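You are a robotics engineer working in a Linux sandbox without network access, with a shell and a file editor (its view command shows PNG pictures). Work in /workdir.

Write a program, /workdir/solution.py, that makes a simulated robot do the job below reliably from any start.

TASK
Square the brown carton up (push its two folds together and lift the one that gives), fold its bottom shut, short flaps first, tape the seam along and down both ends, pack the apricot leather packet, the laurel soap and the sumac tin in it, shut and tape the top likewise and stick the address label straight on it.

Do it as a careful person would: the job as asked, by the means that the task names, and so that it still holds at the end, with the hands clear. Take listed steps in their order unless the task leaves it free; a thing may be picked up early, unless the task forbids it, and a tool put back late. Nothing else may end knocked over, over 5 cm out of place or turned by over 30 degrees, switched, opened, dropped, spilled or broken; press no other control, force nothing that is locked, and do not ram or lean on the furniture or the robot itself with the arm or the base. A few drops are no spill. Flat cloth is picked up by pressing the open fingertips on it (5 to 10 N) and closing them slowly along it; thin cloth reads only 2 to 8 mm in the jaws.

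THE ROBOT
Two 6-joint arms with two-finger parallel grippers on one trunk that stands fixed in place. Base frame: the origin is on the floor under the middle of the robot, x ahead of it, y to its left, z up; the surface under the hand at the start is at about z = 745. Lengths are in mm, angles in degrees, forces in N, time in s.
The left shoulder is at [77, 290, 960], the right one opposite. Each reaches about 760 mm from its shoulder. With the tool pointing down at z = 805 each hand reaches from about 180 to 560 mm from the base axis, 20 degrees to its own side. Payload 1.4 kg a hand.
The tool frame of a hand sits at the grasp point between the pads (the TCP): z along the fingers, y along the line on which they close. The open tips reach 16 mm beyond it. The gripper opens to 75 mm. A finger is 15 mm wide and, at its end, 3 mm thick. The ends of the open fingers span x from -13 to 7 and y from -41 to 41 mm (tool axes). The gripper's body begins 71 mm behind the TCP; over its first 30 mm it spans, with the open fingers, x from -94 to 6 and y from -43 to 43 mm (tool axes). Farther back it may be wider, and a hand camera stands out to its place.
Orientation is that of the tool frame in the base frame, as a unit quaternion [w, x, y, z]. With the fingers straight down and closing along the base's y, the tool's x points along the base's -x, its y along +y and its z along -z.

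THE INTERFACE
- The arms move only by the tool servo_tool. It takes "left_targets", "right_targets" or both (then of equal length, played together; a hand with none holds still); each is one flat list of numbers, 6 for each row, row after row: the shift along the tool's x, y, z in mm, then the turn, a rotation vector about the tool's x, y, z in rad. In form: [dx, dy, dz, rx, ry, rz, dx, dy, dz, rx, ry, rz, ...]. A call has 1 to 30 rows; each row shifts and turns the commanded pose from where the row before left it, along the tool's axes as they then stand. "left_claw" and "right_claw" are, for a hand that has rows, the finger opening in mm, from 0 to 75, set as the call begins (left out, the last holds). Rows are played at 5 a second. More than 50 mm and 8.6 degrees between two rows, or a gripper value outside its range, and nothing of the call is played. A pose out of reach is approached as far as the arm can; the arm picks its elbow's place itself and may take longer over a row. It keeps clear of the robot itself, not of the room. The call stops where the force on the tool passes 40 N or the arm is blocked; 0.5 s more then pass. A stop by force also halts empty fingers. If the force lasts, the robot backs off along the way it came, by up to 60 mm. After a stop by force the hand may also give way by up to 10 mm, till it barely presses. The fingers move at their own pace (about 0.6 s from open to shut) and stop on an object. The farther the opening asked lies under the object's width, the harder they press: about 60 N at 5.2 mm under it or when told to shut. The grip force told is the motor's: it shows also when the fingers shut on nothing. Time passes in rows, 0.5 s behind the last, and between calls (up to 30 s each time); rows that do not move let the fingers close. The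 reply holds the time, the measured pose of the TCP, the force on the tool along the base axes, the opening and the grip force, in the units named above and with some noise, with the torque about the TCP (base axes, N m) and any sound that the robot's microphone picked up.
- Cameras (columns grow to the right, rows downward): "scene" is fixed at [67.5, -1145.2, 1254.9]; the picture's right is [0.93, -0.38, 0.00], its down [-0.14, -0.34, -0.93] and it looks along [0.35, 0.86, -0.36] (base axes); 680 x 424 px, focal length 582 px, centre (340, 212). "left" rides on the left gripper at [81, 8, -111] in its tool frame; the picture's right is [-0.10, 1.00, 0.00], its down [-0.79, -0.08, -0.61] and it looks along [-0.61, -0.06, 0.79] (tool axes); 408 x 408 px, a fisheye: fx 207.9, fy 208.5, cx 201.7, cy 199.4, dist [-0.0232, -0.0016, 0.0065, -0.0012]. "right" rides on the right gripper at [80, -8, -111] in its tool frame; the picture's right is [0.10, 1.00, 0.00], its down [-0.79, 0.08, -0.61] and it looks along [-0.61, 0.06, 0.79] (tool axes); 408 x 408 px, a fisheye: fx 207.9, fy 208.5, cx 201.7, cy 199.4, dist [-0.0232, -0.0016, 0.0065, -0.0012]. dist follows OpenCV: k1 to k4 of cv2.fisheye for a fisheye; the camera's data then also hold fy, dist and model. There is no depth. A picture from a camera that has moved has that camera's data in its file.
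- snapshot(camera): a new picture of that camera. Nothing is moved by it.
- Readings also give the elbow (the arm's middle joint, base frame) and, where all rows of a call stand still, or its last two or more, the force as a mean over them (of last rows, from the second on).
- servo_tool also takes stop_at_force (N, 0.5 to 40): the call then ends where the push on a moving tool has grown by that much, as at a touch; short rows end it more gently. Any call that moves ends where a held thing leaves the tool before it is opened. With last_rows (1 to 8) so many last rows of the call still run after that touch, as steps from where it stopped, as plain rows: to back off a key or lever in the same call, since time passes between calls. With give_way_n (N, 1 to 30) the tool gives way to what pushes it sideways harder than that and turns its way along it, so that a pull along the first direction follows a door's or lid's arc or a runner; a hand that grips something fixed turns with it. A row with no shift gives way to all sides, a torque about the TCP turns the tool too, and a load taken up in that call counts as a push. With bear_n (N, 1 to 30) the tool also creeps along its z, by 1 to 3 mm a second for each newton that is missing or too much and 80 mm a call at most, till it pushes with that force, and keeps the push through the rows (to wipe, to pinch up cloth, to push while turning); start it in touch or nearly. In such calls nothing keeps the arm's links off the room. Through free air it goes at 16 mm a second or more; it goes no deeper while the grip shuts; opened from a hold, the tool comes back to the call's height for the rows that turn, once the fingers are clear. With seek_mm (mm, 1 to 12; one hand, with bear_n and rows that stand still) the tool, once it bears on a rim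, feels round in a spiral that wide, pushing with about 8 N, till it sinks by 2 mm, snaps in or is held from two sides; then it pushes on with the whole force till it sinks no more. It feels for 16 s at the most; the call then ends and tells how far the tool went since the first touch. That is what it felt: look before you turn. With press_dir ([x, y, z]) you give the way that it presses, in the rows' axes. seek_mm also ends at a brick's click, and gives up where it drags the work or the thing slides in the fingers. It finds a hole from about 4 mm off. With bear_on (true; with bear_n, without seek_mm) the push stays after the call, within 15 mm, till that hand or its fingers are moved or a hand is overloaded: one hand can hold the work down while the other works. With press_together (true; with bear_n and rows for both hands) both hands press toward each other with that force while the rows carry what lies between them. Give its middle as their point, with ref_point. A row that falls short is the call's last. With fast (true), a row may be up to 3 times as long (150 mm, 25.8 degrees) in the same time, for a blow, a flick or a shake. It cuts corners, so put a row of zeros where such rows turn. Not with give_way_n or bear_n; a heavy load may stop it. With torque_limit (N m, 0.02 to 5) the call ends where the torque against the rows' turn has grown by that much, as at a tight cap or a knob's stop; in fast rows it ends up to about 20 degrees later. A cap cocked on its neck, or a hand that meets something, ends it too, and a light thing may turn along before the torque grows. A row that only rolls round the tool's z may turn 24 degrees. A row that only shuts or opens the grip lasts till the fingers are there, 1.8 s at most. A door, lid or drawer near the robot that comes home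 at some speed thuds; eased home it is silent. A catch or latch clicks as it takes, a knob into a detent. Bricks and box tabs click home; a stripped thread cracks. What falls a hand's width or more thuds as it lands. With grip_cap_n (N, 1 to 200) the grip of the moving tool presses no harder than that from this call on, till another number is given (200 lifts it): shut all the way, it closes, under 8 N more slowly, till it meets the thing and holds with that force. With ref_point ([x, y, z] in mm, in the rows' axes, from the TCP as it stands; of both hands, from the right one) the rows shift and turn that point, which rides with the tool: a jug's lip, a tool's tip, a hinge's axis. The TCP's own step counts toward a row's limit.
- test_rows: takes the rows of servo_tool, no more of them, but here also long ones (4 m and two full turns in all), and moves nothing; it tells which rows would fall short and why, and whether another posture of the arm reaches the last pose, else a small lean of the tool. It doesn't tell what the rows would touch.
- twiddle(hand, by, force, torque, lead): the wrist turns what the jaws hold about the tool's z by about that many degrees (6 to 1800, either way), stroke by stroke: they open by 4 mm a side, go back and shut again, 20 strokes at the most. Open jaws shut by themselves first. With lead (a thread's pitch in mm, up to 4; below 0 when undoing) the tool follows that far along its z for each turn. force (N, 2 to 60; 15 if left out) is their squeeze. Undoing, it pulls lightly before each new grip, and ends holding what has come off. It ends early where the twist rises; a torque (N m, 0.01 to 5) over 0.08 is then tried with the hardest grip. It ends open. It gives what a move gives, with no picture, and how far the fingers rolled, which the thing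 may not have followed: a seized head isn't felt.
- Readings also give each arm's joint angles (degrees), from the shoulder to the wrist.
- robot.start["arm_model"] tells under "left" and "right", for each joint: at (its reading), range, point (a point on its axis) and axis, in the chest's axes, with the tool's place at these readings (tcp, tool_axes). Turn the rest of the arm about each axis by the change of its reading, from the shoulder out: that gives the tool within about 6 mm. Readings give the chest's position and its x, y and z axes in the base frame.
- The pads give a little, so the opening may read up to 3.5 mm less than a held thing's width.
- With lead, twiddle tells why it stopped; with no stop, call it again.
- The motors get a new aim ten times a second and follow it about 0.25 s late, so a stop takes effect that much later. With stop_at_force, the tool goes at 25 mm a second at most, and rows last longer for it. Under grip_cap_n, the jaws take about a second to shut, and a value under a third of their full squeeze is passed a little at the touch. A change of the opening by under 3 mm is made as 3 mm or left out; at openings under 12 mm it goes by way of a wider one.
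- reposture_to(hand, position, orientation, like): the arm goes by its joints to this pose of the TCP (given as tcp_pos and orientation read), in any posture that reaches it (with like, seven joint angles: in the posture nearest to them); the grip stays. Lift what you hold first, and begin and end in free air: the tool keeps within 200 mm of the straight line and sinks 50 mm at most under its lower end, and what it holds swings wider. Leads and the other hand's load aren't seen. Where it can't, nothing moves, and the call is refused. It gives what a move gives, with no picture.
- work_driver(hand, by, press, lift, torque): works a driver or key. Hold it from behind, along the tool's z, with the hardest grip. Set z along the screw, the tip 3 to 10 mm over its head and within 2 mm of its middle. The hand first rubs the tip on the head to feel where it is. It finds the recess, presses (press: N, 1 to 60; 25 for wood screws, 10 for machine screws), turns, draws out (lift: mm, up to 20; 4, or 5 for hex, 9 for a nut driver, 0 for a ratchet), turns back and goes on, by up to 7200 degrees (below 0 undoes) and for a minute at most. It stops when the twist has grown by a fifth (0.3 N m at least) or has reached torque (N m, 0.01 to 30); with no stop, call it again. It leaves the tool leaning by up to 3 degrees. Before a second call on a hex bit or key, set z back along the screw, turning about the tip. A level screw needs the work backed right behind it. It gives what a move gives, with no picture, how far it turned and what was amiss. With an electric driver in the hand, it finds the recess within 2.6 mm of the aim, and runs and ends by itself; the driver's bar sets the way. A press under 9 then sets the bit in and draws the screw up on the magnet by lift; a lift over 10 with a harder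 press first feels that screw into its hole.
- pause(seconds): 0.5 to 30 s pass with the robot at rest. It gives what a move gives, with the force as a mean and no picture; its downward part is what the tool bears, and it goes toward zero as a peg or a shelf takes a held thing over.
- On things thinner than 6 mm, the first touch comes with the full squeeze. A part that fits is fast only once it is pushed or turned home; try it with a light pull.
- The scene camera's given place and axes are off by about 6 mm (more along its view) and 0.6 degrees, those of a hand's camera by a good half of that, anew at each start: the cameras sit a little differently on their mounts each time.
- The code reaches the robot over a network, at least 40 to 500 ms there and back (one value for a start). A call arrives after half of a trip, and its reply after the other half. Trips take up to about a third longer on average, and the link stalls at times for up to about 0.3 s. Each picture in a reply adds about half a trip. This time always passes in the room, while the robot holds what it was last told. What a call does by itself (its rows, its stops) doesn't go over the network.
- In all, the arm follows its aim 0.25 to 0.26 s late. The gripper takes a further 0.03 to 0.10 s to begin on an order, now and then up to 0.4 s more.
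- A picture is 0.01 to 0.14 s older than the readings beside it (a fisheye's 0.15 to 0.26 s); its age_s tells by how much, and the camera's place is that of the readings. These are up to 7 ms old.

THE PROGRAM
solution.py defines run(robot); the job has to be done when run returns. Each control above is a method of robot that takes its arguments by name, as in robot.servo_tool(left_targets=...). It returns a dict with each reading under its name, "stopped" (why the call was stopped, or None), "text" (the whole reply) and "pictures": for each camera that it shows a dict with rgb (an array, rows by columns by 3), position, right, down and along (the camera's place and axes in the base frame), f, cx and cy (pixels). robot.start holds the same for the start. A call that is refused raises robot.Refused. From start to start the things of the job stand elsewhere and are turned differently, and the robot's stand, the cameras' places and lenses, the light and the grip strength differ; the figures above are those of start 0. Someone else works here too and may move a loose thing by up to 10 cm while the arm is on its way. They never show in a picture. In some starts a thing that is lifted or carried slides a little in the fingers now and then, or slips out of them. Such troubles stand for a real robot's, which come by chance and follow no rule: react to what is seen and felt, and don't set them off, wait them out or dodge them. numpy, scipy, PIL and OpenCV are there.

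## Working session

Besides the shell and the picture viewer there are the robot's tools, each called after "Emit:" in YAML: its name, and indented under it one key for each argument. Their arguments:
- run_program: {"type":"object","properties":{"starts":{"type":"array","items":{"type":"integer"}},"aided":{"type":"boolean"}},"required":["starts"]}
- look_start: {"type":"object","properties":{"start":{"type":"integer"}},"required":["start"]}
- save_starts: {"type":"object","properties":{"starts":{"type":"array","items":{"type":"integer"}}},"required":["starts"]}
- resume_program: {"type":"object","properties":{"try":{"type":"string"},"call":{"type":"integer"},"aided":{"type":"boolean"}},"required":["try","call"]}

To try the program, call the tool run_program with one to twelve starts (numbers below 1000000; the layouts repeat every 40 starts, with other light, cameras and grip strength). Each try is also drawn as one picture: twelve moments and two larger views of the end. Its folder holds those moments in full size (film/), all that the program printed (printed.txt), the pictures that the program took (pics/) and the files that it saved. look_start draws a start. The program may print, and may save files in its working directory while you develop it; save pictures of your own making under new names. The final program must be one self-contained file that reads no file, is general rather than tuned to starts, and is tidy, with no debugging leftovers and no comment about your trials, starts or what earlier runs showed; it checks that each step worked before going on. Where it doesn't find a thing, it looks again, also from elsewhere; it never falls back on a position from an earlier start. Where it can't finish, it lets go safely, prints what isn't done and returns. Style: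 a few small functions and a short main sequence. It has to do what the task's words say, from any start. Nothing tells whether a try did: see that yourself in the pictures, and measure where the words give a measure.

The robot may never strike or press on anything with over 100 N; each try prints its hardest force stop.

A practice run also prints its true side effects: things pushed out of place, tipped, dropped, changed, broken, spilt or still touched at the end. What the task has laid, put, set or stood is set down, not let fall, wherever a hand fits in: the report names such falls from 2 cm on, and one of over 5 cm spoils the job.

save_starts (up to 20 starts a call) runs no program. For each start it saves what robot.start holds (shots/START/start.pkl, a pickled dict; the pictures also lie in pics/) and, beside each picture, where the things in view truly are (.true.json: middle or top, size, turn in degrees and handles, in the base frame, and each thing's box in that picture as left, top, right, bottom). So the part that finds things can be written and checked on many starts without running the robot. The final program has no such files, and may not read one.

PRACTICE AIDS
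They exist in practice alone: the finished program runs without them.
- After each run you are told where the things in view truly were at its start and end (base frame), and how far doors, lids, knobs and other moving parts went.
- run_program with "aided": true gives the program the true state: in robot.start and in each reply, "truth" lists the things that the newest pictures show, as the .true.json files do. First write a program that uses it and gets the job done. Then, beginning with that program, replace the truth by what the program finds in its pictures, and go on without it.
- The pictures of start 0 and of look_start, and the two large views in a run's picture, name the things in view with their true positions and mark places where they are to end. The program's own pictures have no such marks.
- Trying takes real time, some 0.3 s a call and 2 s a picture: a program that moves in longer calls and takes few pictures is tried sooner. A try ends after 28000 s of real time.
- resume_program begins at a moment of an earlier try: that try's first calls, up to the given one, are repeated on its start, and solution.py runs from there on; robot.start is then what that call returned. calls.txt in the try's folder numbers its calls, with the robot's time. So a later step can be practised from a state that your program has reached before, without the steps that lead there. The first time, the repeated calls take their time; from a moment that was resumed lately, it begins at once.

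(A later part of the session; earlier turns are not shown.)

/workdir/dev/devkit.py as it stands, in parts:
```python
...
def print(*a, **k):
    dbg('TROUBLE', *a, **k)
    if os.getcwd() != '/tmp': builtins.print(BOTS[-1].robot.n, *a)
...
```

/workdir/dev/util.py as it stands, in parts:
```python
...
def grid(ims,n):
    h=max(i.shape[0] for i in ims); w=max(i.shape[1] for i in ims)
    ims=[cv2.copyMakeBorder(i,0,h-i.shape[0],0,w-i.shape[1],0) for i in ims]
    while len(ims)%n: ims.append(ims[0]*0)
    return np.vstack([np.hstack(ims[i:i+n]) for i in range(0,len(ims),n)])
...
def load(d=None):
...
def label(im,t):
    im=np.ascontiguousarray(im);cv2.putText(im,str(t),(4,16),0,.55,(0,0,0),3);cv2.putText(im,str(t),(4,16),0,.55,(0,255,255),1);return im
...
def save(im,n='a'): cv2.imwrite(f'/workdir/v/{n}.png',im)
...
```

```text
truly, at the start (base frame, mm): apricot leather packet middle [456.0, 301.0, 760.0], turned -94.0 degrees; brown carton inside top [345.0, -15.0, 823.0], turned -79.0 degrees; laurel soap middle [374.0, -352.0, 766.0], turned -79.0 degrees; sumac tin middle [473.0, -338.0, 763.0], turned -83.0 degrees; address label middle [594.0, 292.0, 825.0], turned -94.0 degrees; brown carton back bottom flap middle [329.0, -171.0, 756.0], turned to 0.0 degrees (shut 90.0, open 0.0); brown carton left bottom flap middle [299.0, 12.0, 753.0], turned to 0.0 degrees (shut 90.0, open 0.0); brown carton right bottom flap middle [340.0, -205.0, 749.0], turned to -0.0 degrees (shut 90.0, open 0.0); brown carton back wall middle [421.0, -154.0, 756.0], turned to 178.0 degrees (shut 90.0, open 0.0); brown carton front bottom flap middle [301.0, -24.0, 747.0], turned to 0.0 degrees (shut 90.0, open 0.0); brown carton left wall middle [387.0, 28.0, 753.0], turned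 to 2.0 degrees (shut 90.0, open 0.0); brown carton right wall middle [428.0, -188.0, 749.0], turned to 2.0 degrees (shut 90.0, open 0.0); brown carton back top flap middle [514.0, -136.0, 756.0], turned to 0.0 degrees (shut 90.0, open 0.0); brown carton right top flap middle [516.0, -171.0, 749.0], turned to -0.0 degrees (shut 90.0, open 0.0); brown carton left top flap middle [475.0, 45.0, 753.0], turned to 0.0 degrees (shut 90.0, open 0.0); brown carton front top flap middle [486.0, 11.0, 747.0], turned to 0.0 degrees (shut 90.0, open 0.0)
truly, at the end (base frame, mm): brown carton middle [468.0, -122.0, 802.0], turned -160.0 degrees; address label middle [427.0, -29.0, 860.0], turned -72.0 degrees; brown carton back top flap middle [422.0, -16.0, 858.0], turned to 90.4 degrees (shut 90.0, open 0.0); brown carton back wall middle [409.0, 19.0, 802.0], turned to 92.5 degrees (shut 90.0, open 0.0); brown carton right top flap middle [369.0, -76.0, 851.0], turned to 94.6 degrees (shut 90.0, open 0.0); brown carton front top flap middle [455.0, -86.0, 858.0], turned to 90.4 degrees (shut 90.0, open 0.0); brown carton left top flap middle [508.0, -27.0, 848.0], turned to 98.5 degrees (shut 90.0, open 0.0); brown carton right wall middle [334.0, -90.0, 802.0], turned to 87.5 degrees (shut 90.0, open 0.0); brown carton left wall middle [543.0, -12.0, 802.0], turned to 87.5 degrees (shut 90.0, open 0.0); balcony door left sash middle [589.0, 541.0, 1107.0], slid to 0.0 (shut 0.0, open 600.0); label tray middle [551.0, 295.0, 751.0], turned -94.0 degrees; label feeder middle [627.0, 290.0, 787.0], turned -94.0 degrees; carton leaflet middle [800.0, -115.0, 878.0], turned -81.0 degrees
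truly, parts that move: brown carton back bottom flap turns from 90 (shut) to 0 (open) degrees: 0 at the start, -60.1 to 90.6 on the way, 90 at the end; brown carton left bottom flap turns from 90 (shut) to 0 (open) degrees: 0 at the start, 0 to 157 on the way, 89.7 at the end; brown carton right bottom flap turns from 90 (shut) to 0 (open) degrees: -0 at the start, -0 to 161.7 on the way, 89.7 at the end; brown carton back wall turns from 90 (shut) to 0 (open) degrees: 178 at the start, 45 to 178 on the way, 92.5 at the end; brown carton front bottom flap turns from 90 (shut) to 0 (open) degrees: 0 at the start, 0 to 90.5 on the way, 90 at the end; brown carton left wall turns from 90 (shut) to 0 (open) degrees: 2 at the start, 2 to 135 on the way, 87.5 at the end; brown carton right wall turns from 90 (shut) to 0 (open) degrees: 2 at the start, 2 to 135 on the way, 87.5 at the end; brown carton back top flap turns from 90 (shut) to 0 (open) degrees: 0 at the start, -8.7 to 90.4 on the way, 90.4 at the end
315 tape: no tape is laid on the far end
861 Done.

start 72: the program ran to its end; ended at 2165 s after 920 calls; force stops 6, the hardest at 40 N; side effects: none; picture: runs/089_start72/film.png
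truly, at the start (base frame, mm): apricot leather packet middle [446.0, 192.0, 760.0], turned 1.0 degrees; brown carton inside top [377.0, -2.0, 823.0], turned -85.0 degrees; laurel soap middle [389.0, -360.0, 766.0], turned -78.0 degrees; sumac tin middle [488.0, -344.0, 763.0], turned -82.0 degrees; address label middle [443.0, 329.0, 825.0], turned 1.0 degrees; brown carton back bottom flap middle [346.0, -155.0, 756.0], turned to 0.0 degrees (shut 90.0, open 0.0); brown carton left bottom flap middle [334.0, 29.0, 753.0], turned to 0.0 degrees (shut 90.0, open 0.0); brown carton front bottom flap middle [333.0, -6.0, 747.0], turned to 0.0 degrees (shut 90.0, open 0.0); brown carton back wall middle [439.0, -148.0, 756.0], turned to 178.0 degrees (shut 90.0, open 0.0); brown carton left wall middle [424.0, 37.0, 753.0], turned to 2.0 degrees (shut 90.0, open 0.0); brown carton back top flap middle [533.0, -140.0, 756.0], turned to 0.0 degrees (shut 90.0, open 0.0); brown carton left top flap middle [514.0, 44.0, 753.0], turned to 0.0 degrees (shut 90.0, open 0.0); brown carton front top flap middle [520.0, 9.0, 747.0], turned to 0.0 degrees (shut 90.0, open 0.0); label tray middle [444.0, 286.0, 751.0], turned 1.0 degrees; label feeder middle [442.0, 362.0, 787.0], turned 1.0 degrees; tape gun tray middle [465.0, -433.0, 751.0], turned -82.0 degrees
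truly, at the end (base frame, mm): brown carton middle [485.0, -122.0, 802.0], turned -167.0 degrees; address label middle [449.0, -10.0, 860.0], turned -77.0 degrees; brown carton left top flap middle [538.0, -33.0, 849.0], turned to 97.4 degrees (shut 90.0, open 0.0); brown carton front top flap middle [477.0, -85.0, 858.0], turned to 90.4 degrees (shut 90.0, open 0.0); brown carton back top flap middle [454.0, -11.0, 858.0], turned to 90.5 degrees (shut 90.0, open 0.0); brown carton left wall middle [574.0, -24.0, 802.0], turned to 87.5 degrees (shut 90.0, open 0.0); brown carton back wall middle [445.0, 26.0, 802.0], turned to 92.5 degrees (shut 90.0, open 0.0); brown carton right top flap middle [392.0, -63.0, 848.0], turned to 99.1 degrees (shut 90.0, open 0.0); brown carton right wall middle [356.0, -72.0, 802.0], turned to 87.5 degrees (shut 90.0, open 0.0); label feeder middle [443.0, 362.0, 787.0], turned 1.0 degrees; label tray middle [444.0, 286.0, 751.0], turned 1.0 degrees; carton leaflet middle [791.0, -85.0, 878.0], turned -96.0 degrees; balcony door left sash middle [589.0, 541.0, 1107.0], slid to 0.0 (shut 0.0, open 600.0)
truly, parts that move: brown carton back bottom flap turns from 90 (shut) to 0 (open) degrees: 0 at the start, -58.7 to 90.6 on the way, 90 at the end; brown carton left bottom flap turns from 90 (shut) to 0 (open) degrees: 0 at the start, 0 to 155.4 on the way, 89.7 at the end; brown carton front bottom flap turns from 90 (shut) to 0 (open) degrees: 0 at the start, 0 to 90.5 on the way, 90 at the end; brown carton back wall turns from 90 (shut) to 0 (open) degrees: 178 at the start, 45 to 178 on the way, 92.5 at the end; brown carton left wall turns from 90 (shut) to 0 (open) degrees: 2 at the start, 2 to 135 on the way, 87.5 at the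 end; brown carton back top flap turns from 90 (shut) to 0 (open) degrees: 0 at the start, -8 to 90.6 on the way, 90.5 at the end; brown carton left top flap turns from 90 (shut) to 0 (open) degrees: 0 at the start, -3.3 to 160.3 on the way, 97.4 at the end; brown carton front top flap turns from 90 (shut) to 0 (open) degrees: 0 at the start, -0.5 to 90.5 on the way, 90.4 at the end
639 tape: a hand has met something
698 tape: a hand has met something
711 tape: row 1 steps farther than a row can; nothing moved
904 Done.

start 74: the program ran to its end; ended at 1930 s after 761 calls; force stops 0; side effects: none; picture: runs/089_start74/film.png
truly, at the start (base frame, mm): apricot leather packet middle [379.0, 254.0, 760.0], turned -58.0 degrees; brown carton inside top [428.0, -32.0, 823.0], turned -68.0 degrees; laurel soap middle [422.0, -377.0, 766.0], turned -78.0 degrees; sumac tin middle [521.0, -360.0, 763.0], turned -82.0 degrees; address label middle [497.0, 326.0, 825.0], turned -58.0 degrees; brown carton back bottom flap middle [442.0, -188.0, 756.0], turned to 0.0 degrees (shut 90.0, open 0.0); brown carton front bottom flap middle [387.0, -49.0, 747.0], turned to 0.0 degrees (shut 90.0, open 0.0); brown carton left bottom flap middle [378.0, -15.0, 753.0], turned to 0.0 degrees (shut 90.0, open 0.0); brown carton right bottom flap middle [459.0, -219.0, 749.0], turned to -0.0 degrees (shut 90.0, open 0.0); brown carton left wall middle [461.0, 19.0, 753.0], turned to 2.0 degrees (shut 90.0, open 0.0); label tray middle [460.0, 304.0, 751.0], turned -58.0 degrees; brown carton back wall middle [529.0, -153.0, 756.0], turned to 178.0 degrees (shut 90.0, open 0.0); brown carton left top flap middle [545.0, 52.0, 753.0], turned to 0.0 degrees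 (shut 90.0, open 0.0); brown carton right wall middle [542.0, -186.0, 749.0], turned to 2.0 degrees (shut 90.0, open 0.0); label feeder middle [525.0, 344.0, 787.0], turned -58.0 degrees; brown carton back top flap middle [617.0, -119.0, 756.0], turned to 0.0 degrees (shut 90.0, open 0.0)
truly, at the end (base frame, mm): brown carton middle [495.0, -127.0, 802.0], turned -168.0 degrees; address label middle [471.0, -25.0, 860.0], turned -78.0 degrees; brown carton back top flap middle [465.0, -16.0, 858.0], turned to 90.5 degrees (shut 90.0, open 0.0); brown carton left top flap middle [549.0, -39.0, 847.0], turned to 100.2 degrees (shut 90.0, open 0.0); brown carton front top flap middle [487.0, -90.0, 858.0], turned to 90.5 degrees (shut 90.0, open 0.0); brown carton left wall middle [586.0, -29.0, 802.0], turned to 87.4 degrees (shut 90.0, open 0.0); brown carton back wall middle [457.0, 21.0, 802.0], turned to 92.5 degrees (shut 90.0, open 0.0); brown carton right top flap middle [403.0, -67.0, 849.0], turned to 97.7 degrees (shut 90.0, open 0.0); brown carton right wall middle [367.0, -76.0, 802.0], turned to 87.5 degrees (shut 90.0, open 0.0); label feeder middle [525.0, 344.0, 787.0], turned -58.0 degrees; label tray middle [461.0, 304.0, 751.0], turned -58.0 degrees; carton leaflet middle [804.0, -11.0, 878.0], turned -89.0 degrees; balcony door left sash middle [589.0, 541.0, 1107.0], slid to 0.0 (shut 0.0, open 600.0)
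truly, parts that move: brown carton back bottom flap turns from 90 (shut) to 0 (open) degrees: 0 at the start, -58.4 to 90.5 on the way, 90 at the end; brown carton front bottom flap turns from 90 (shut) to 0 (open) degrees: 0 at the start, 0 to 90.4 on the way, 90 at the end; brown carton left bottom flap turns from 90 (shut) to 0 (open) degrees: 0 at the start, 0 to 154.7 on the way, 89.7 at the end; brown carton right bottom flap turns from 90 (shut) to 0 (open) degrees: -0 at the start, -0.1 to 161.3 on the way, 89.7 at the end; brown carton left wall turns from 90 (shut) to 0 (open) degrees: 2 at the start, 2 to 135 on the way, 87.4 at the end; brown carton back wall turns from 90 (shut) to 0 (open) degrees: 178 at the start, 45 to 178 on the way, 92.5 at the end; brown carton left top flap turns from 90 (shut) to 0 (open) degrees: 0 at the start, -3.2 to 164.6 on the way, 100.2 at the end; brown carton right wall turns from 90 (shut) to 0 (open) degrees: 2 at the start, 2 to 135 on the way, 87.5 at the end
751 Done.

start 76: the program ran to its end; ended at 1728 s after 772 calls; force stops 0; side effects: none; picture: runs/089_start76/film.png
truly, at the start (base frame, mm): apricot leather packet middle [456.0, 265.0, 760.0], turned -67.0 degrees; brown carton inside top [390.0, -3.0, 823.0], turned -92.0 degrees; laurel soap middle [387.0, -308.0, 766.0], turned -88.0 degrees; sumac tin middle [487.0, -309.0, 763.0], turned -92.0 degrees; address label middle [582.0, 320.0, 825.0], turned -67.0 degrees; brown carton back bottom flap middle [341.0, -152.0, 756.0], turned to 0.0 degrees (shut 90.0, open 0.0); brown carton right bottom flap middle [344.0, -187.0, 749.0], turned to -0.0 degrees (shut 90.0, open 0.0); brown carton back wall middle [435.0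, -154.0, 756.0], turned to 178.0 degrees (shut 90.0, open 0.0); brown carton front bottom flap middle [345.0, -2.0, 747.0], turned to 0.0 degrees (shut 90.0, open 0.0); brown carton left bottom flap middle [350.0, 33.0, 753.0], turned to 0.0 degrees (shut 90.0, open 0.0); brown carton left wall middle [440.0, 30.0, 753.0], turned to 2.0 degrees (shut 90.0, open 0.0); brown carton back top flap middle [529.0, -157.0, 756.0], turned to 0.0 degrees (shut 90.0, open 0.0); brown carton left top flap middle [530.0, 28.0, 753.0], turned to 0.0 degrees (shut 90.0, open 0.0); tape gun tray middle [450.0, -393.0, 751.0], turned -92.0 degrees; red tape gun middle [447.0, -437.0, 779.0], turned -2.0 degrees; label tray middle [543.0, 303.0, 751.0], turned -67.0 degrees
truly, at the end (base frame, mm): brown carton middle [487.0, -127.0, 802.0], turned -167.0 degrees; address label middle [455.0, -16.0, 860.0], turned -74.0 degrees; brown carton back top flap middle [454.0, -16.0, 858.0], turned to 90.5 degrees (shut 90.0, open 0.0); brown carton left top flap middle [539.0, -37.0, 850.0], turned to 96.9 degrees (shut 90.0, open 0.0); brown carton back wall middle [445.0, 21.0, 802.0], turned to 92.5 degrees (shut 90.0, open 0.0); brown carton front top flap middle [479.0, -90.0, 858.0], turned to 90.4 degrees (shut 90.0, open 0.0); brown carton right top flap middle [394.0, -69.0, 849.0], turned to 97.3 degrees (shut 90.0, open 0.0); brown carton left wall middle [575.0, -26.0, 802.0], turned to 87.5 degrees (shut 90.0, open 0.0); brown carton right wall middle [358.0, -79.0, 802.0], turned to 87.5 degrees (shut 90.0, open 0.0); balcony door left sash middle [589.0, 541.0, 1107.0], slid to 0.0 (shut 0.0, open 600.0); label tray middle [543.0, 303.0, 751.0], turned -67.0 degrees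; label feeder middle [613.0, 333.0, 787.0], turned -67.0 degrees; carton leaflet middle [801.0, -154.0, 878.0], turned -98.0 degrees
truly, parts that move: brown carton back bottom flap turns from 90 (shut) to 0 (open) degrees: 0 at the start, -58.2 to 90.5 on the way, 90 at the end; brown carton right bottom flap turns from 90 (shut) to 0 (open) degrees: -0 at the start, -0 to 161.4 on the way, 89.7 at the end; brown carton back wall turns from 90 (shut) to 0 (open) degrees: 178 at the start, 45 to 178 on the way, 92.5 at the end; brown carton front bottom flap turns from 90 (shut) to 0 (open) degrees: 0 at the start, 0 to 90.4 on the way, 90 at the end; brown carton left bottom flap turns from 90 (shut) to 0 (open) degrees: 0 at the start, 0 to 154.3 on the way, 89.7 at the end; brown carton left wall turns from 90 (shut) to 0 (open) degrees: 2 at the start, 2 to 135 on the way, 87.5 at the end; brown carton back top flap turns from 90 (shut) to 0 (open) degrees: 0 at the start, -7.8 to 90.5 on the way, 90.5 at the end; brown carton left top flap turns from 90 (shut) to 0 (open) degrees: 0 at the start, -3.6 to 159.4 on the way, 96.9 at the end
763 Done.

start 235: the program ran to its end; ended at 1995 s after 901 calls; force stops 0; side effects: none; picture: runs/089_start235/film.png
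truly, at the start (base frame, mm): apricot leather packet middle [439.0, 438.0, 760.0], turned -50.0 degrees; brown carton inside top [528.0, 191.0, 823.0], turned -116.0 degrees; laurel soap middle [579.0, -356.0, 766.0], turned 93.0 degrees; sumac tin middle [479.0, -356.0, 763.0], turned 89.0 degrees; address label middle [545.0, 527.0, 825.0], turned -50.0 degrees; brown carton front bottom flap middle [488.0, 211.0, 747.0], turned to 0.0 degrees (shut 90.0, open 0.0); brown carton back bottom flap middle [422.0, 76.0, 756.0], turned to 0.0 degrees (shut 90.0, open 0.0); brown carton left bottom flap middle [507.0, 241.0, 753.0], turned to 0.0 degrees (shut 90.0, open 0.0); brown carton right bottom flap middle [410.0, 43.0, 749.0], turned to -0.0 degrees (shut 90.0, open 0.0); red tape gun middle [518.0, -227.0, 779.0], turned 179.0 degrees; tape gun tray middle [516.0, -272.0, 751.0], turned 89.0 degrees; brown carton left wall middle [588.0, 201.0, 753.0], turned to 2.0 degrees (shut 90.0, open 0.0); brown carton back wall middle [506.0, 35.0, 756.0], turned to 178.0 degrees (shut 90.0, open 0.0); brown carton right wall middle [491.0, 3.0, 749.0], turned to 2.0 degrees (shut 90.0, open 0.0); label tray middle [512.0, 499.0, 751.0], turned -50.0 degrees; brown carton left top flap middle [669.0, 161.0, 753.0], turned to 0.0 degrees (shut 90.0, open 0.0)
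truly, at the end (base frame, mm): brown carton middle [453.0, -29.0, 802.0], turned -162.0 degrees; address label middle [410.0, 82.0, 861.0], turned -72.0 degrees; brown carton front top flap middle [441.0, 8.0, 858.0], turned to 90.5 degrees (shut 90.0, open 0.0); brown carton left top flap middle [498.0, 65.0, 848.0], turned to 99.0 degrees (shut 90.0, open 0.0); brown carton back top flap middle [413.0, 80.0, 858.0], turned to 90.5 degrees (shut 90.0, open 0.0); brown carton left wall middle [533.0, 78.0, 802.0], turned to 87.9 degrees (shut 90.0, open 0.0); brown carton right top flap middle [356.0, 22.0, 849.0], turned to 97.8 degrees (shut 90.0, open 0.0); brown carton back wall middle [401.0, 116.0, 802.0], turned to 92.1 degrees (shut 90.0, open 0.0); brown carton right wall middle [320.0, 10.0, 802.0], turned to 87.9 degrees (shut 90.0, open 0.0); red tape gun middle [517.0, -228.0, 779.0], turned -179.0 degrees; label tray middle [513.0, 499.0, 751.0], turned -50.0 degrees; tape gun tray middle [521.0, -273.0, 751.0], turned 89.0 degrees; label feeder middle [571.0, 548.0, 787.0], turned -50.0 degrees; pane tray middle [600.0, -203.0, 595.0], turned -90.0 degrees; carton leaflet middle [860.0, 262.0, 878.0], turned -85.0 degrees
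truly, parts that move: brown carton front bottom flap turns from 90 (shut) to 0 (open) degrees: 0 at the start, 0 to 90.5 on the way, 90 at the end; brown carton back bottom flap turns from 90 (shut) to 0 (open) degrees: 0 at the start, -59.5 to 90.6 on the way, 90 at the end; brown carton left bottom flap turns from 90 (shut) to 0 (open) degrees: 0 at the start, 0 to 155.4 on the way, 89.7 at the end; brown carton right bottom flap turns from 90 (shut) to 0 (open) degrees: -0 at the start, -0 to 159 on the way, 89.7 at the end; brown carton left wall turns from 90 (shut) to 0 (open) degrees: 2 at the start, 2 to 135 on the way, 87.9 at the end; brown carton back wall turns from 90 (shut) to 0 (open) degrees: 178 at the start, 45 to 178 on the way, 92.1 at the end; brown carton right wall turns from 90 (shut) to 0 (open) degrees: 2 at the start, 2 to 135 on the way, 87.9 at the end; brown carton left top flap turns from 90 (shut) to 0 (open) degrees: 0 at the start, -2.4 to 162.8 on the way, 99 at the end
890 Done.

start 159: the program ran to its end; ended at 1744 s after 820 calls; force stops 0; side effects: none; picture: runs/089_start159/film.png
truly, at the start (base frame, mm): brown carton middle [448.0, -39.0, 747.0], turned -96.0 degrees; apricot leather packet middle [642.0, 292.0, 760.0], turned 90.0 degrees; brown carton inside top [399.0, -34.0, 823.0], turned -96.0 degrees; laurel soap middle [355.0, -367.0, 766.0], turned -85.0 degrees; sumac tin middle [455.0, -362.0, 763.0], turned -89.0 degrees; address label middle [504.0, 292.0, 825.0], turned 90.0 degrees; brown carton back bottom flap middle [339.0, -178.0, 756.0], turned to 0.0 degrees (shut 90.0, open 0.0); brown carton right bottom flap middle [340.0, -214.0, 749.0], turned to -0.0 degrees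 (shut 90.0, open 0.0); brown carton back wall middle [433.0, -188.0, 756.0], turned to 178.0 degrees (shut 90.0, open 0.0); brown carton right wall middle [429.0, -223.0, 749.0], turned to 2.0 degrees (shut 90.0, open 0.0); brown carton front bottom flap middle [355.0, -29.0, 747.0], turned to 0.0 degrees (shut 90.0, open 0.0); brown carton left bottom flap middle [362.0, 5.0, 753.0], turned to 0.0 degrees (shut 90.0, open 0.0); label feeder middle [471.0, 292.0, 787.0], turned 90.0 degrees; brown carton back top flap middle [526.0, -197.0, 756.0], turned to 0.0 degrees (shut 90.0, open 0.0); brown carton left wall middle [452.0, -4.0, 753.0], turned to 2.0 degrees (shut 90.0, open 0.0); brown carton right top flap middle [519.0, -232.0, 749.0], turned to -0.0 degrees (shut 90.0, open 0.0)
truly, at the end (base frame, mm): brown carton middle [463.0, -112.0, 802.0], turned -165.0 degrees; address label middle [423.0, 0.0, 861.0], turned 109.0 degrees; brown carton back top flap middle [426.0, -2.0, 858.0], turned to 90.4 degrees (shut 90.0, open 0.0); brown carton left top flap middle [511.0, -20.0, 849.0], turned to 98.3 degrees (shut 90.0, open 0.0); brown carton front top flap middle [453.0, -75.0, 858.0], turned to 90.5 degrees (shut 90.0, open 0.0); brown carton back wall middle [416.0, 35.0, 802.0], turned to 92.5 degrees (shut 90.0, open 0.0); brown carton right top flap middle [368.0, -56.0, 851.0], turned to 94.7 degrees (shut 90.0, open 0.0); brown carton left wall middle [547.0, -9.0, 802.0], turned to 87.5 degrees (shut 90.0, open 0.0); brown carton right wall middle [332.0, -68.0, 802.0], turned to 87.5 degrees (shut 90.0, open 0.0); label feeder middle [472.0, 293.0, 787.0], turned 87.0 degrees; balcony door left sash middle [589.0, 541.0, 1107.0], slid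 to 0.0 (shut 0.0, open 600.0); label tray middle [547.0, 289.0, 751.0], turned 87.0 degrees; carton leaflet middle [758.0, -171.0, 878.0], turned -85.0 degrees
truly, parts that move: brown carton back bottom flap turns from 90 (shut) to 0 (open) degrees: 0 at the start, -61.8 to 90.5 on the way, 90 at the end; brown carton right bottom flap turns from 90 (shut) to 0 (open) degrees: -0 at the start, -0 to 160.3 on the way, 90 at the end; brown carton back wall turns from 90 (shut) to 0 (open) degrees: 178 at the start, 45 to 178 on the way, 92.5 at the end; brown carton right wall turns from 90 (shut) to 0 (open) degrees: 2 at the start, 2 to 135 on the way, 87.5 at the end; brown carton front bottom flap turns from 90 (shut) to 0 (open) degrees: 0 at the start, 0 to 90.4 on the way, 90 at the end; brown carton left bottom flap turns from 90 (shut) to 0 (open) degrees: 0 at the start, 0 to 153.9 on the way, 89.7 at the end; brown carton back top flap turns from 90 (shut) to 0 (open) degrees: 0 at the start, -7.7 to 90.4 on the way, 90.4 at the end; brown carton left wall turns from 90 (shut) to 0 (open) degrees: 2 at the start, 2 to 135 on the way, 87.5 at the end
811 Done.

start 83: the program ran to its end; ended at 1873 s after 832 calls; force stops 0; side effects: gun tray tipped; gun tray on the floor; gun tray was pushed out of place; picture: runs/089_start83/film.png
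truly, at the start (base frame, mm): apricot leather packet middle [493.0, 368.0, 760.0], turned -177.0 degrees; brown carton inside top [376.0, 0.0, 823.0], turned -106.0 degrees; laurel soap middle [368.0, -363.0, 766.0], turned -93.0 degrees; sumac tin middle [467.0, -374.0, 763.0], turned -97.0 degrees; address label middle [500.0, 230.0, 825.0], turned -177.0 degrees; brown carton left bottom flap middle [347.0, 44.0, 753.0], turned to 0.0 degrees (shut 90.0, open 0.0); brown carton front bottom flap middle [334.0, 12.0, 747.0], turned to 0.0 degrees (shut 90.0, open 0.0); label feeder middle [502.0, 197.0, 787.0], turned -177.0 degrees; red tape gun middle [415.0, -498.0, 779.0], turned -7.0 degrees; brown carton left wall middle [433.0, 20.0, 753.0], turned to 2.0 degrees (shut 90.0, open 0.0); tape gun tray middle [422.0, -453.0, 751.0], turned -97.0 degrees; label tray middle [498.0, 273.0, 751.0], turned -177.0 degrees; brown carton left top flap middle [520.0, -4.0, 753.0], turned to 0.0 degrees (shut 90.0, open 0.0); brown carton back bottom flap middle [293.0, -133.0, 756.0], turned to 0.0 degrees (shut 90.0, open 0.0); brown carton front top flap middle [514.0, -39.0, 747.0], turned to 0.0 degrees (shut 90.0, open 0.0); brown carton back wall middle [383.0, -158.0, 756.0], turned to 178.0 degrees (shut 90.0, open 0.0)
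truly, at the end (base frame, mm): brown carton middle [463.0, -133.0, 802.0], turned -164.0 degrees; apricot leather packet middle [453.0, -92.0, 762.0], turned -162.0 degrees; address label middle [500.0, 230.0, 825.0], turned -177.0 degrees; brown carton front top flap middle [455.0, -104.0, 881.0], turned to 53.4 degrees (shut 90.0, open 0.0); brown carton left top flap middle [511.0, -41.0, 848.0], turned to 99.0 degrees (shut 90.0, open 0.0); brown carton back top flap middle [424.0, -17.0, 881.0], turned to 53.4 degrees (shut 90.0, open 0.0); brown carton right top flap middle [368.0, -80.0, 850.0], turned to 96.4 degrees (shut 90.0, open 0.0); brown carton back wall middle [416.0, 13.0, 802.0], turned to 92.2 degrees (shut 90.0, open 0.0); brown carton left bottom flap middle [511.0, -41.0, 750.0], turned to 89.7 degrees (shut 90.0, open 0.0); brown carton front bottom flap middle [453.0, -97.0, 747.0], turned to 90.0 degrees (shut 90.0, open 0.0); brown carton right wall middle [332.0, -91.0, 802.0], turned to 87.8 degrees (shut 90.0, open 0.0); balcony door left sash middle [589.0, 541.0, 1107.0], slid to 0.0 (shut 0.0, open 600.0); label tray middle [498.0, 273.0, 751.0], turned -177.0 degrees; label feeder middle [502.0, 197.0, 787.0], turned -177.0 degrees; carton leaflet middle [808.0, -102.0, 878.0], turned -109.0 degrees; red tape gun middle [331.0, -450.0, 774.0], turned -23.0 degrees
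truly, parts that move: brown carton left bottom flap turns from 90 (shut) to 0 (open) degrees: 0 at the start, 0 to 154.4 on the way, 89.7 at the end; brown carton front bottom flap turns from 90 (shut) to 0 (open) degrees: 0 at the start, 0 to 90.5 on the way, 90 at the end; brown carton left wall turns from 90 (shut) to 0 (open) degrees: 2 at the start, 2 to 135 on the way, 87.8 at the end; brown carton left top flap turns from 90 (shut) to 0 (open) degrees: 0 at the start, -2.3 to 162.5 on the way, 99 at the end; brown carton back bottom flap turns from 90 (shut) to 0 (open) degrees: 0 at the start, -61.3 to 90.6 on the way, 90 at the end; brown carton front top flap turns from 90 (shut) to 0 (open) degrees: 0 at the start, -0.5 to 90.6 on the way, 53.4 at the end; brown carton back wall turns from 90 (shut) to 0 (open) degrees: 178 at the start, 45 to 178 on the way, 92.2 at the end; brown carton right wall turns from 90 (shut) to 0 (open) degrees: 2 at the start, 2 to 135 on the way, 87.8 at the end
447 what the right hand held has slipped out
647 what the right hand held has slipped out
655 tape: the right hand has no room to work
678 tape: the right hand has no room to work
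701 tape: the right hand has no room to work
724 tape: the right hand has no room to work
733 GAVE UP tape
738 return_gun: the right hand has no room to work
761 return_gun: the right hand has no room to work
783 return_gun: the right hand has no room to work
806 return_gun: the right hand has no room to work
815 GAVE UP return_gun
823 Not done: taping its top; sticking the label on; putting the tape gun back

start 87: the program ran to its end; ended at 1706 s after 766 calls; force stops 0; side effects: none; picture: runs/089_start87/film.png
truly, at the start (base frame, mm): apricot leather packet middle [354.0, 422.0, 760.0], turned 172.0 degrees; brown carton inside top [398.0, -18.0, 823.0], turned -90.0 degrees; laurel soap middle [422.0, -321.0, 766.0], turned -85.0 degrees; sumac tin middle [522.0, -317.0, 763.0], turned -89.0 degrees; address label middle [335.0, 285.0, 825.0], turned 172.0 degrees; label feeder middle [331.0, 253.0, 787.0], turned 172.0 degrees; brown carton left bottom flap middle [357.0, 17.0, 753.0], turned to 0.0 degrees (shut 90.0, open 0.0); brown carton front bottom flap middle [353.0, -18.0, 747.0], turned to 0.0 degrees (shut 90.0, open 0.0); brown carton left wall middle [447.0, 18.0, 753.0], turned to 2.0 degrees (shut 90.0, open 0.0); label tray middle [341.0, 328.0, 751.0], turned 172.0 degrees; red tape gun middle [488.0, -447.0, 779.0], turned 1.0 degrees; tape gun tray middle [488.0, -403.0, 751.0], turned -89.0 degrees; brown carton left top flap middle [537.0, 18.0, 753.0], turned to 0.0 degrees (shut 90.0, open 0.0); brown carton right bottom flap middle [358.0, -203.0, 749.0], turned to -0.0 degrees (shut 90.0, open 0.0); brown carton back bottom flap middle [354.0, -168.0, 756.0], turned to 0.0 degrees (shut 90.0,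 open 0.0); brown carton back wall middle [448.0, -167.0, 756.0], turned to 178.0 degrees (shut 90.0, open 0.0)
truly, at the end (base frame, mm): brown carton middle [480.0, -116.0, 802.0], turned -166.0 degrees; address label middle [444.0, -6.0, 860.0], turned 105.0 degrees; brown carton left top flap middle [531.0, -26.0, 848.0], turned to 98.8 degrees (shut 90.0, open 0.0); brown carton back top flap middle [447.0, -6.0, 858.0], turned to 90.4 degrees (shut 90.0, open 0.0); brown carton front top flap middle [471.0, -79.0, 858.0], turned to 90.5 degrees (shut 90.0, open 0.0); brown carton left wall middle [568.0, -16.0, 802.0], turned to 87.5 degrees (shut 90.0, open 0.0); brown carton back wall middle [438.0, 32.0, 802.0], turned to 92.5 degrees (shut 90.0, open 0.0); brown carton right top flap middle [387.0, -58.0, 851.0], turned to 94.2 degrees (shut 90.0, open 0.0); brown carton right wall middle [350.0, -69.0, 802.0], turned to 87.5 degrees (shut 90.0, open 0.0); label feeder middle [331.0, 253.0, 787.0], turned 171.0 degrees; label tray middle [341.0, 328.0, 751.0], turned 172.0 degrees; carton leaflet middle [770.0, 10.0, 878.0], turned -83.0 degrees; balcony door left sash middle [589.0, 591.0, 1107.0], slid to 0.0 (shut 0.0, open 600.0); tape gun tray middle [489.0, -403.0, 751.0], turned -89.0 degrees; red tape gun middle [485.0, -446.0, 779.0], turned 0.0 degrees
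truly, parts that move: brown carton left bottom flap turns from 90 (shut) to 0 (open) degrees: 0 at the start, -1.1 to 154.2 on the way, 89.7 at the end; brown carton front bottom flap turns from 90 (shut) to 0 (open) degrees: 0 at the start, 0 to 90.4 on the way, 90 at the end; brown carton left wall turns from 90 (shut) to 0 (open) degrees: 2 at the start, 2 to 135 on the way, 87.5 at the end; brown carton left top flap turns from 90 (shut) to 0 (open) degrees: 0 at the start, -3.1 to 162.4 on the way, 98.8 at the end; brown carton right bottom flap turns from 90 (shut) to 0 (open) degrees: -0 at the start, -0 to 160.4 on the way, 89.7 at the end; brown carton back bottom flap turns from 90 (shut) to 0 (open) degrees: 0 at the start, -60.3 to 90.5 on the way, 90 at the end; brown carton back wall turns from 90 (shut) to 0 (open) degrees: 178 at the start, 45 to 178 on the way, 92.5 at the end; brown carton back top flap turns from 90 (shut) to 0 (open) degrees: 0 at the start, -7.7 to 90.4 on the way, 90.4 at the end
758 Done.

start 181: the program ran to its end; ended at 1917 s after 919 calls; force stops 0; side effects: none; picture: runs/089_start181/film.png
truly, at the start (base frame, mm): apricot leather packet middle [682.0, 570.0, 760.0], turned 102.0 degrees; brown carton inside top [440.0, 234.0, 823.0], turned -115.0 degrees; laurel soap middle [504.0, -294.0, 766.0], turned 86.0 degrees; sumac tin middle [405.0, -283.0, 763.0], turned 82.0 degrees; address label middle [547.0, 541.0, 825.0], turned 102.0 degrees; brown carton left bottom flap middle [419.0, 283.0, 753.0], turned to 0.0 degrees (shut 90.0, open 0.0); brown carton front bottom flap middle [400.0, 253.0, 747.0], turned to 0.0 degrees (shut 90.0, open 0.0); brown carton back bottom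 flap middle [336.0, 117.0, 756.0], turned to 0.0 degrees (shut 90.0, open 0.0); brown carton left wall middle [500.0, 244.0, 753.0], turned to 2.0 degrees (shut 90.0, open 0.0); brown carton right bottom flap middle [325.0, 84.0, 749.0], turned to -0.0 degrees (shut 90.0, open 0.0); brown carton back wall middle [421.0, 77.0, 756.0], turned to 178.0 degrees (shut 90.0, open 0.0); red tape gun middle [458.0, -159.0, 779.0], turned 172.0 degrees; tape gun tray middle [451.0, -203.0, 751.0], turned 82.0 degrees; brown carton right wall middle [406.0, 45.0, 749.0], turned to 2.0 degrees (shut 90.0, open 0.0); brown carton left top flap middle [582.0, 206.0, 753.0], turned to 0.0 degrees (shut 90.0, open 0.0); brown carton front top flap middle [570.0, 172.0, 747.0], turned to 0.0 degrees (shut 90.0, open 0.0)
truly, at the end (base frame, mm): brown carton middle [459.0, -64.0, 802.0], turned -173.0 degrees; apricot leather packet middle [457.0, -34.0, 762.0], turned 3.0 degrees; brown carton inside top [450.0, 12.0, 753.0], turned -173.0 degrees; laurel soap middle [450.0, 42.0, 765.0], turned -173.0 degrees; sumac tin middle [507.0, 44.0, 765.0], turned 146.0 degrees; address label middle [540.0, 540.0, 825.0], turned 104.0 degrees; brown carton front top flap middle [459.0, -60.0, 896.0], turned to 5.7 degrees (shut 90.0, open 0.0); brown carton left top flap middle [565.0, 26.0, 892.0], turned to -1.4 degrees (shut 90.0, open 0.0); brown carton back top flap middle [447.0, 88.0, 896.0], turned to 1.4 degrees (shut 90.0, open 0.0); brown carton left wall middle [564.0, 26.0, 802.0], turned to 92.0 degrees (shut 90.0, open 0.0); brown carton right top flap middle [342.0, -1.0, 892.0], turned to 0.4 degrees (shut 90.0, open 0.0); brown carton front bottom flap middle [455.0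, -26.0, 747.0], turned to 90.2 degrees (shut 90.0, open 0.0); brown carton left bottom flap middle [526.0, 23.0, 751.0], turned to 89.9 degrees (shut 90.0, open 0.0); brown carton back wall middle [447.0, 89.0, 802.0], turned to 88.0 degrees (shut 90.0, open 0.0); brown carton right wall middle [342.0, 0.0, 802.0], turned to 92.0 degrees (shut 90.0, open 0.0); brown carton back bottom flap middle [451.0, 51.0, 747.0], turned to 90.2 degrees (shut 90.0, open 0.0)
truly, parts that move: brown carton left bottom flap turns from 90 (shut) to 0 (open) degrees: 0 at the start, 0 to 157.7 on the way, 89.9 at the end; brown carton front bottom flap turns from 90 (shut) to 0 (open) degrees: 0 at the start, 0 to 90.6 on the way, 90.2 at the end; brown carton back bottom flap turns from 90 (shut) to 0 (open) degrees: 0 at the start, -58.2 to 90.5 on the way, 90.2 at the end; brown carton left wall turns from 90 (shut) to 0 (open) degrees: 2 at the start, 2 to 135 on the way, 92 at the end; brown carton right bottom flap turns from 90 (shut) to 0 (open) degrees: -0 at the start, -0 to 165.9 on the way, 89.9 at the end; brown carton back wall turns from 90 (shut) to 0 (open) degrees: 178 at the start, 45 to 178 on the way, 88 at the end; brown carton right wall turns from 90 (shut) to 0 (open) degrees: 2 at the start, 2 to 135 on the way, 92 at the end; brown carton left top flap turns from 90 (shut) to 0 (open) degrees: 0 at the start, -3.8 to 0.1 on the way, -1.4 at the end
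372 fold_long: the left flap does not fold
623 fold_short: the near flap is not between the fingers
641 fold_short: the left hand cannot reach [376. -37. 968.]
658 fold_short: the left hand cannot reach [376. -37. 968.]
675 fold_short: the left hand cannot reach [377. -37. 968.]
684 GAVE UP fold_short
686 push_carton_aside: the right hand cannot reach [ 471. -204.  854.]
704 push_carton_aside: the right hand cannot reach [ 471. -203.  853.]
722 push_carton_aside: the right hand cannot reach [ 471. -204.  854.]
740 push_carton_aside: the right hand cannot reach [ 471. -204.  854.]
749 GAVE UP push_carton_aside
772 return_gun: the right hand has no room to work
794 return_gun: the right hand has no room to work
816 return_gun: the right hand has no room to work
838 return_gun: the right hand has no room to work
847 GAVE UP return_gun
907 Not done: folding its top shut; taping its top; sticking the label on; clearing the trays' places; putting the tape gun back
```

```bash
cd /workdir/runs; awk '/checkpoint 14_/{f=1} f' 089_start83/dev.txt | cut -c1-200 | head -60; sed -n 636,660p 089_start83/calls.txt | cut -c1-220
```

```text
checkpoint 14_fold_long at call 629
629  l [ 361.   15. 1036.] e[1. 2. 3.] a0 P[-0.1 -0.4 -0.3] w50 r [ 339. -116. 1031.] e[-0. -0. -2.] a0 P[ 0.1  0.1 -0.1] w70
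gun [ 439.3 -493.   748.5] -9.0 1.36 0.59
slid [-69.8  82.7]
  call 647 STOP stopped in row 13 (right hand): the held thing left the tool; the commanded pose is now the measured one
  call 647 heard: thud, thud, thud
TROUBLE what the right hand held has slipped out
gun [ 356.5 -454.4  745.4] -23.0 0.98 0.65
TROUBLE tape: the right hand has no room to work
['tape', 'take_gun', 'lift_gun', 'rack_gun', 'shift_gun', 'choose']
656 trouble l [379. 368. 999.] e[-1.  0. -2.] a0 P[-0.3 -0.1  1.2] w50 r [ 430. -486.  883.] e[-1.  0.  0.] a0 P[-0.3  0.1  1. ] w50
     e gun[ 331 -450  774]y-23t0
box [0.477]
gun [ 355.  -454.2  744.8] -23.0 1.46 0.62
TROUBLE tape: the right hand has no room to work
['tape', 'take_gun', 'lift_gun', 'rack_gun', 'shift_gun', 'choose']
679 trouble l [ 380.  365. 1002.] e[-0. -3.  1.] a0 P[ 0.1  0.4 -0.7] w50 r [ 360. -466.  882.] e[-1.  0. -3.] a1 P[ 0.2 -0.1  1. ] w50
box [0.492]
gun [ 355.2 -454.2  744.6] -23.0 1.45 0.62
TROUBLE tape: the right hand has no room to work
['tape', 'take_gun', 'lift_gun', 'rack_gun', 'shift_gun', 'choose']
702 trouble l [ 380.  367. 1002.] e[-0. -1.  1.] a0 P[ 0.   0.3 -0.3] w50 r [ 359. -467.  884.] e[-1. -0. -1.] a1 P[0.2 0.1 0.9] w50
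box [0.486, 0.486]
gun [ 355.  -454.5  744.9] -23.0 1.45 0.61
TROUBLE tape: the right hand has no room to work
['tape', 'take_gun', 'lift_gun', 'rack_gun', 'shift_gun', 'choose']
725 trouble l [ 378.  368. 1001.] e[-2. -0. -0.] a0 P[ 0.3  0.1 -0. ] w50 r [ 359. -466.  883.] e[-1.  1. -2.] a0 P[ 0.  -0.2  1.9] w50
TROUBLE GAVE UP tape
checkpoint 16_put_gun at call 733
733  l [ 383.  368. 1000.] e[ 3. -0. -1.] a0 P[ 0.1  0.2 -1. ] w50 r [ 379. -366.  998.] e[-1.  2. -3.] a0 P[-1.1 -0.1  3.7] w50
checkpoint 17_push_carton_aside at call 733
733  l [ 383.  368. 1000.] e[ 3. -0. -1.] a0 P[ 0.1  0.2 -1. ] w50 r [ 379. -366.  998.] e[-1.  2. -3.] a0 P[-1.1 -0.1  3.7] w50
gun [ 355.1 -454.3  744.8] -23.0 1.44 0.62
TROUBLE return_gun: the right hand has no room to work
['return_gun', 'shift_gun', 'choose']
739 trouble l [ 383.  367. 1000.] e[ 3. -0. -1.] a0 P[ 0.1  0.2 -1. ] w50 r [ 361. -467.  882.] e[ 1. -0. -3.] a0 P[-0.3 -0.2  2. ] w50
box [0.502]
gun [ 355.7 -454.5  745.2] -23.0 1.45 0.61
TROUBLE return_gun: the right hand has no room to work
['return_gun', 'shift_gun', 'choose']
762 trouble l [ 362.   13. 1034.] e[ 2. -1.  1.] a0 P[-0.  -0.2 -0.2] w50 r [ 360. -466.  882.] e[-0.  0. -3.] a0 P[ 0.  -0.1  1. ] w50
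box [0.492]
gun [ 355.6 -454.3  744.7] -23.0 1.45 0.62
TROUBLE return_gun: the right hand has no room to work
['return_gun', 'shift_gun', 'choose']
784 trouble l [ 361.   13. 1032.] e[ 1. -1. -0.] a0 P[-0.1  0.   0.2] w50 r [ 359. -467.  882.] e[-1. -0. -3.] a1 P[0.1 0.1 1.4] w50
box [0.493]
gun [ 355.3 -454.1  744.9] -23.0 1.45 0.61
TROUBLE return_gun: the right hand has no room to work
['return_gun', 'shift_gun', 'choose']
807 trouble l [ 361.   13. 1034.] e[ 2. -2.  2.] a0 P[ 0.4 -0.2 -1. ] w50 r [ 361. -466.  882.] e[ 1.  0. -3.] a1 P[ 0.1 -0.1  0.5] w50
TROUBLE GAVE UP return_gun
checkpoint 19_return_trays at call 815
815  l [381. 369. 998.] e[ 1.  2. -3.] a0 P[-0.2 -0.2  1. ] w50 r [ 380. -367. 1000.] e[ 0.  1. -0.] a0 P[-0.3 -0.2  0.8] w50
TROUBLE Not done: taping its top; sticking the label on; putting the tape gun back
view score 0.83 [ 16. -25. 162.  -8.  90.  61.]
view score 0.09 [ -1.  76.  33.  79.  31. 110.]
view score 1.07 [ 27.  27.  84.  43. 107.  58.]
[{'name': 'address label', 'centre': [500.0, 230.0, 825.0], 'size': [62.0, 100.0, 0.0], 'yaw': -177.0, 'tilt': 0, 'foot_top_z': [824.0, 826.0]}]
636 1454.0 s servo_tool
637 1454.9 s reposture_to
638 1455.8 s servo_tool
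639 1456.8 s servo_tool
640 1457.7 s servo_tool
641 1459.6 s servo_tool
642 1461.9 s servo_tool
643 1462.1 s snapshot
644 1464.8 s servo_tool
645 1469.9 s servo_tool
646 1470.1 s snapshot
647 1474.1 s servo_tool
648 1475.0 s servo_tool
649 1475.9 s reposture_to
650 1477.4 s servo_tool
651 1480.6 s servo_tool
652 1481.5 s reposture_to
653 1481.7 s snapshot
654 1485.1 s servo_tool
655 1485.3 s snapshot
656 1486.8 s snapshot
657 1487.9 s servo_tool
658 1491.5 s servo_tool
659 1492.4 s servo_tool
660 1496.2 s servo_tool
```

View /workdir/runs/089_start83/film.png

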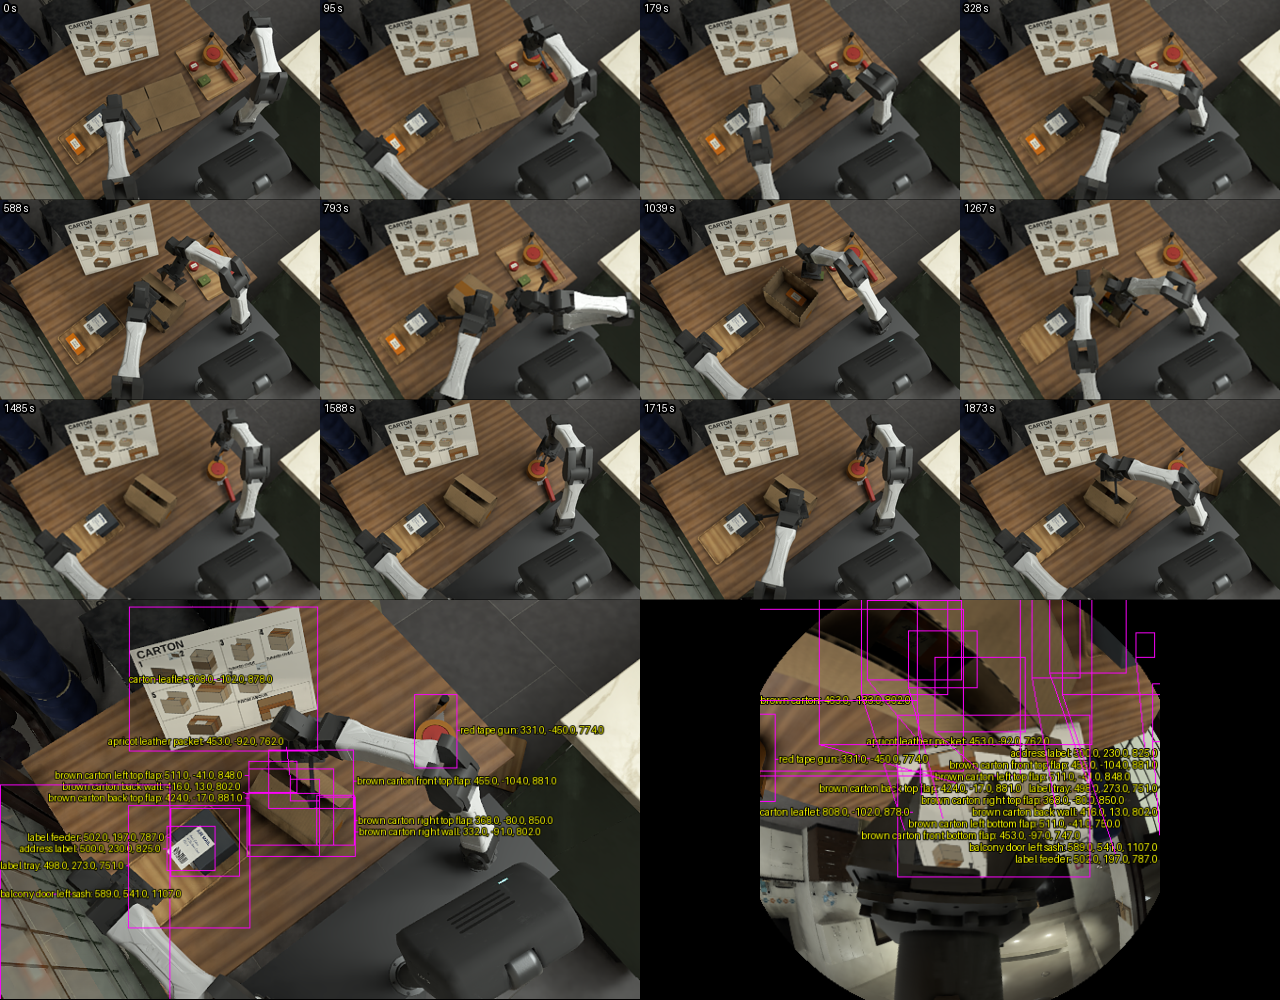

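```bash
cd /workdir/dev; grep -n "def sheet" -A16 util.py; ls ../runs/089_start83/pics | awk -F_ '$1>=630 && $1<=660' | grep png; python3 - <<'E'
from util import *
import cv2
fs=[f for f in sorted(os.listdir('/workdir/runs/089_start83/pics')) if f.endswith('png')]
print(len(fs), fs[-30:])
E
```

```text
47:def sheet(d=None,n=4,crop=(100,60,560,424),f=.8,sel=None,name='a'):
48-    V,_,_=load(d);ims=[]
49-    for v in (V if sel is None else V[sel]):
50-        if v.arm is None: im=v.rgb[crop[1]:crop[3],crop[0]:crop[2],::-1]
51-        else: im=v.rgb[:crop[3]-crop[1],:,::-1]
52-        ims.append(label(cv2.resize(im,None,fx=f,fy=f,interpolation=cv2.INTER_AREA if f<1 else cv2.INTER_CUBIC),f"{v.n} {getattr(v,'tag','')}"))
53-    save(grid(ims,n),name)
54-def mosaic(V,x0,x1,y0,y1,z,res=1.,step=50):
55-    X,Y=np.meshgrid(np.arange(x0,x1,res),np.arange(y1,y0,-res)); st=[]
56-    for v in V:
57-        if v.arm is None: continue
58-        uv=v.pixels(np.dstack([X,Y,X*0+z])).astype(np.float32)
59-        im=cv2.remap(v.rgb,uv,None,cv2.INTER_CUBIC).astype(np.float32); im[cv2.remap(v.clear(),uv,None,cv2.INTER_NEAREST)==0]=np.nan; st.append(im)
60-    import warnings; warnings.simplefilter('ignore')
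61-    im=np.nan_to_num(np.nanmedian(np.array(st),0)).astype(np.uint8)[:,:,::-1].copy()
62-    for x in range(int(np.ceil(x0/step))*step,x1,step):
63-        for y in range(int(np.ceil(y0/step))*step,y1,step): cv2.circle(im,(int((x-x0)/res),int((y1-y)/res)),1,(255,255,0),-1)
648_scene.png
173 ['773_right.png', '775_right.png', '776_scene.png', '787_right.png', '789_right.png', '790_scene.png', '800_left.png', '802_left.png', '804_right.png', '807_right.png', '810_right.png', '812_right.png', '813_scene.png', '823_left.png', '825_left.png', '827_right.png', '829_right.png', '832_right.png', '834_right.png', '835_scene.png', '845_left.png', '847_left.png', '849_right.png', '852_right.png', '855_right.png', '857_right.png', '858_scene.png', '877_right.png', '879_right.png', '883_right.png']
```

```bash
cd /workdir/dev; python3 - <<'E'
from util import *
V,_,_=load('089_start83')
idx=[i for i,v in enumerate(V) if 630<=v.n<=658]
print([(V[i].n, V[i].arm.side if V[i].arm else 'scene') for i in idx])
ims=[label(cv2.resize(V[i].rgb[:,:,::-1],(408,408)),str(V[i].n)) for i in idx]
save(grid(ims,3))
E
python3 - <<'E'
import pickle
L=pickle.load(open('/workdir/runs/089_start83/log.pkl','rb'))
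print(type(L), len(L))
x=L[2] if isinstance(L,(tuple,list)) and len(L)==3 else L
print(type(x))
E
```

```text
[(633, 'right'), (635, 'right'), (643, 'right'), (646, 'right'), (653, 'right'), (655, 'right'), (656, 'scene')]
<class 'dict'> 3
<class 'dict'>
```

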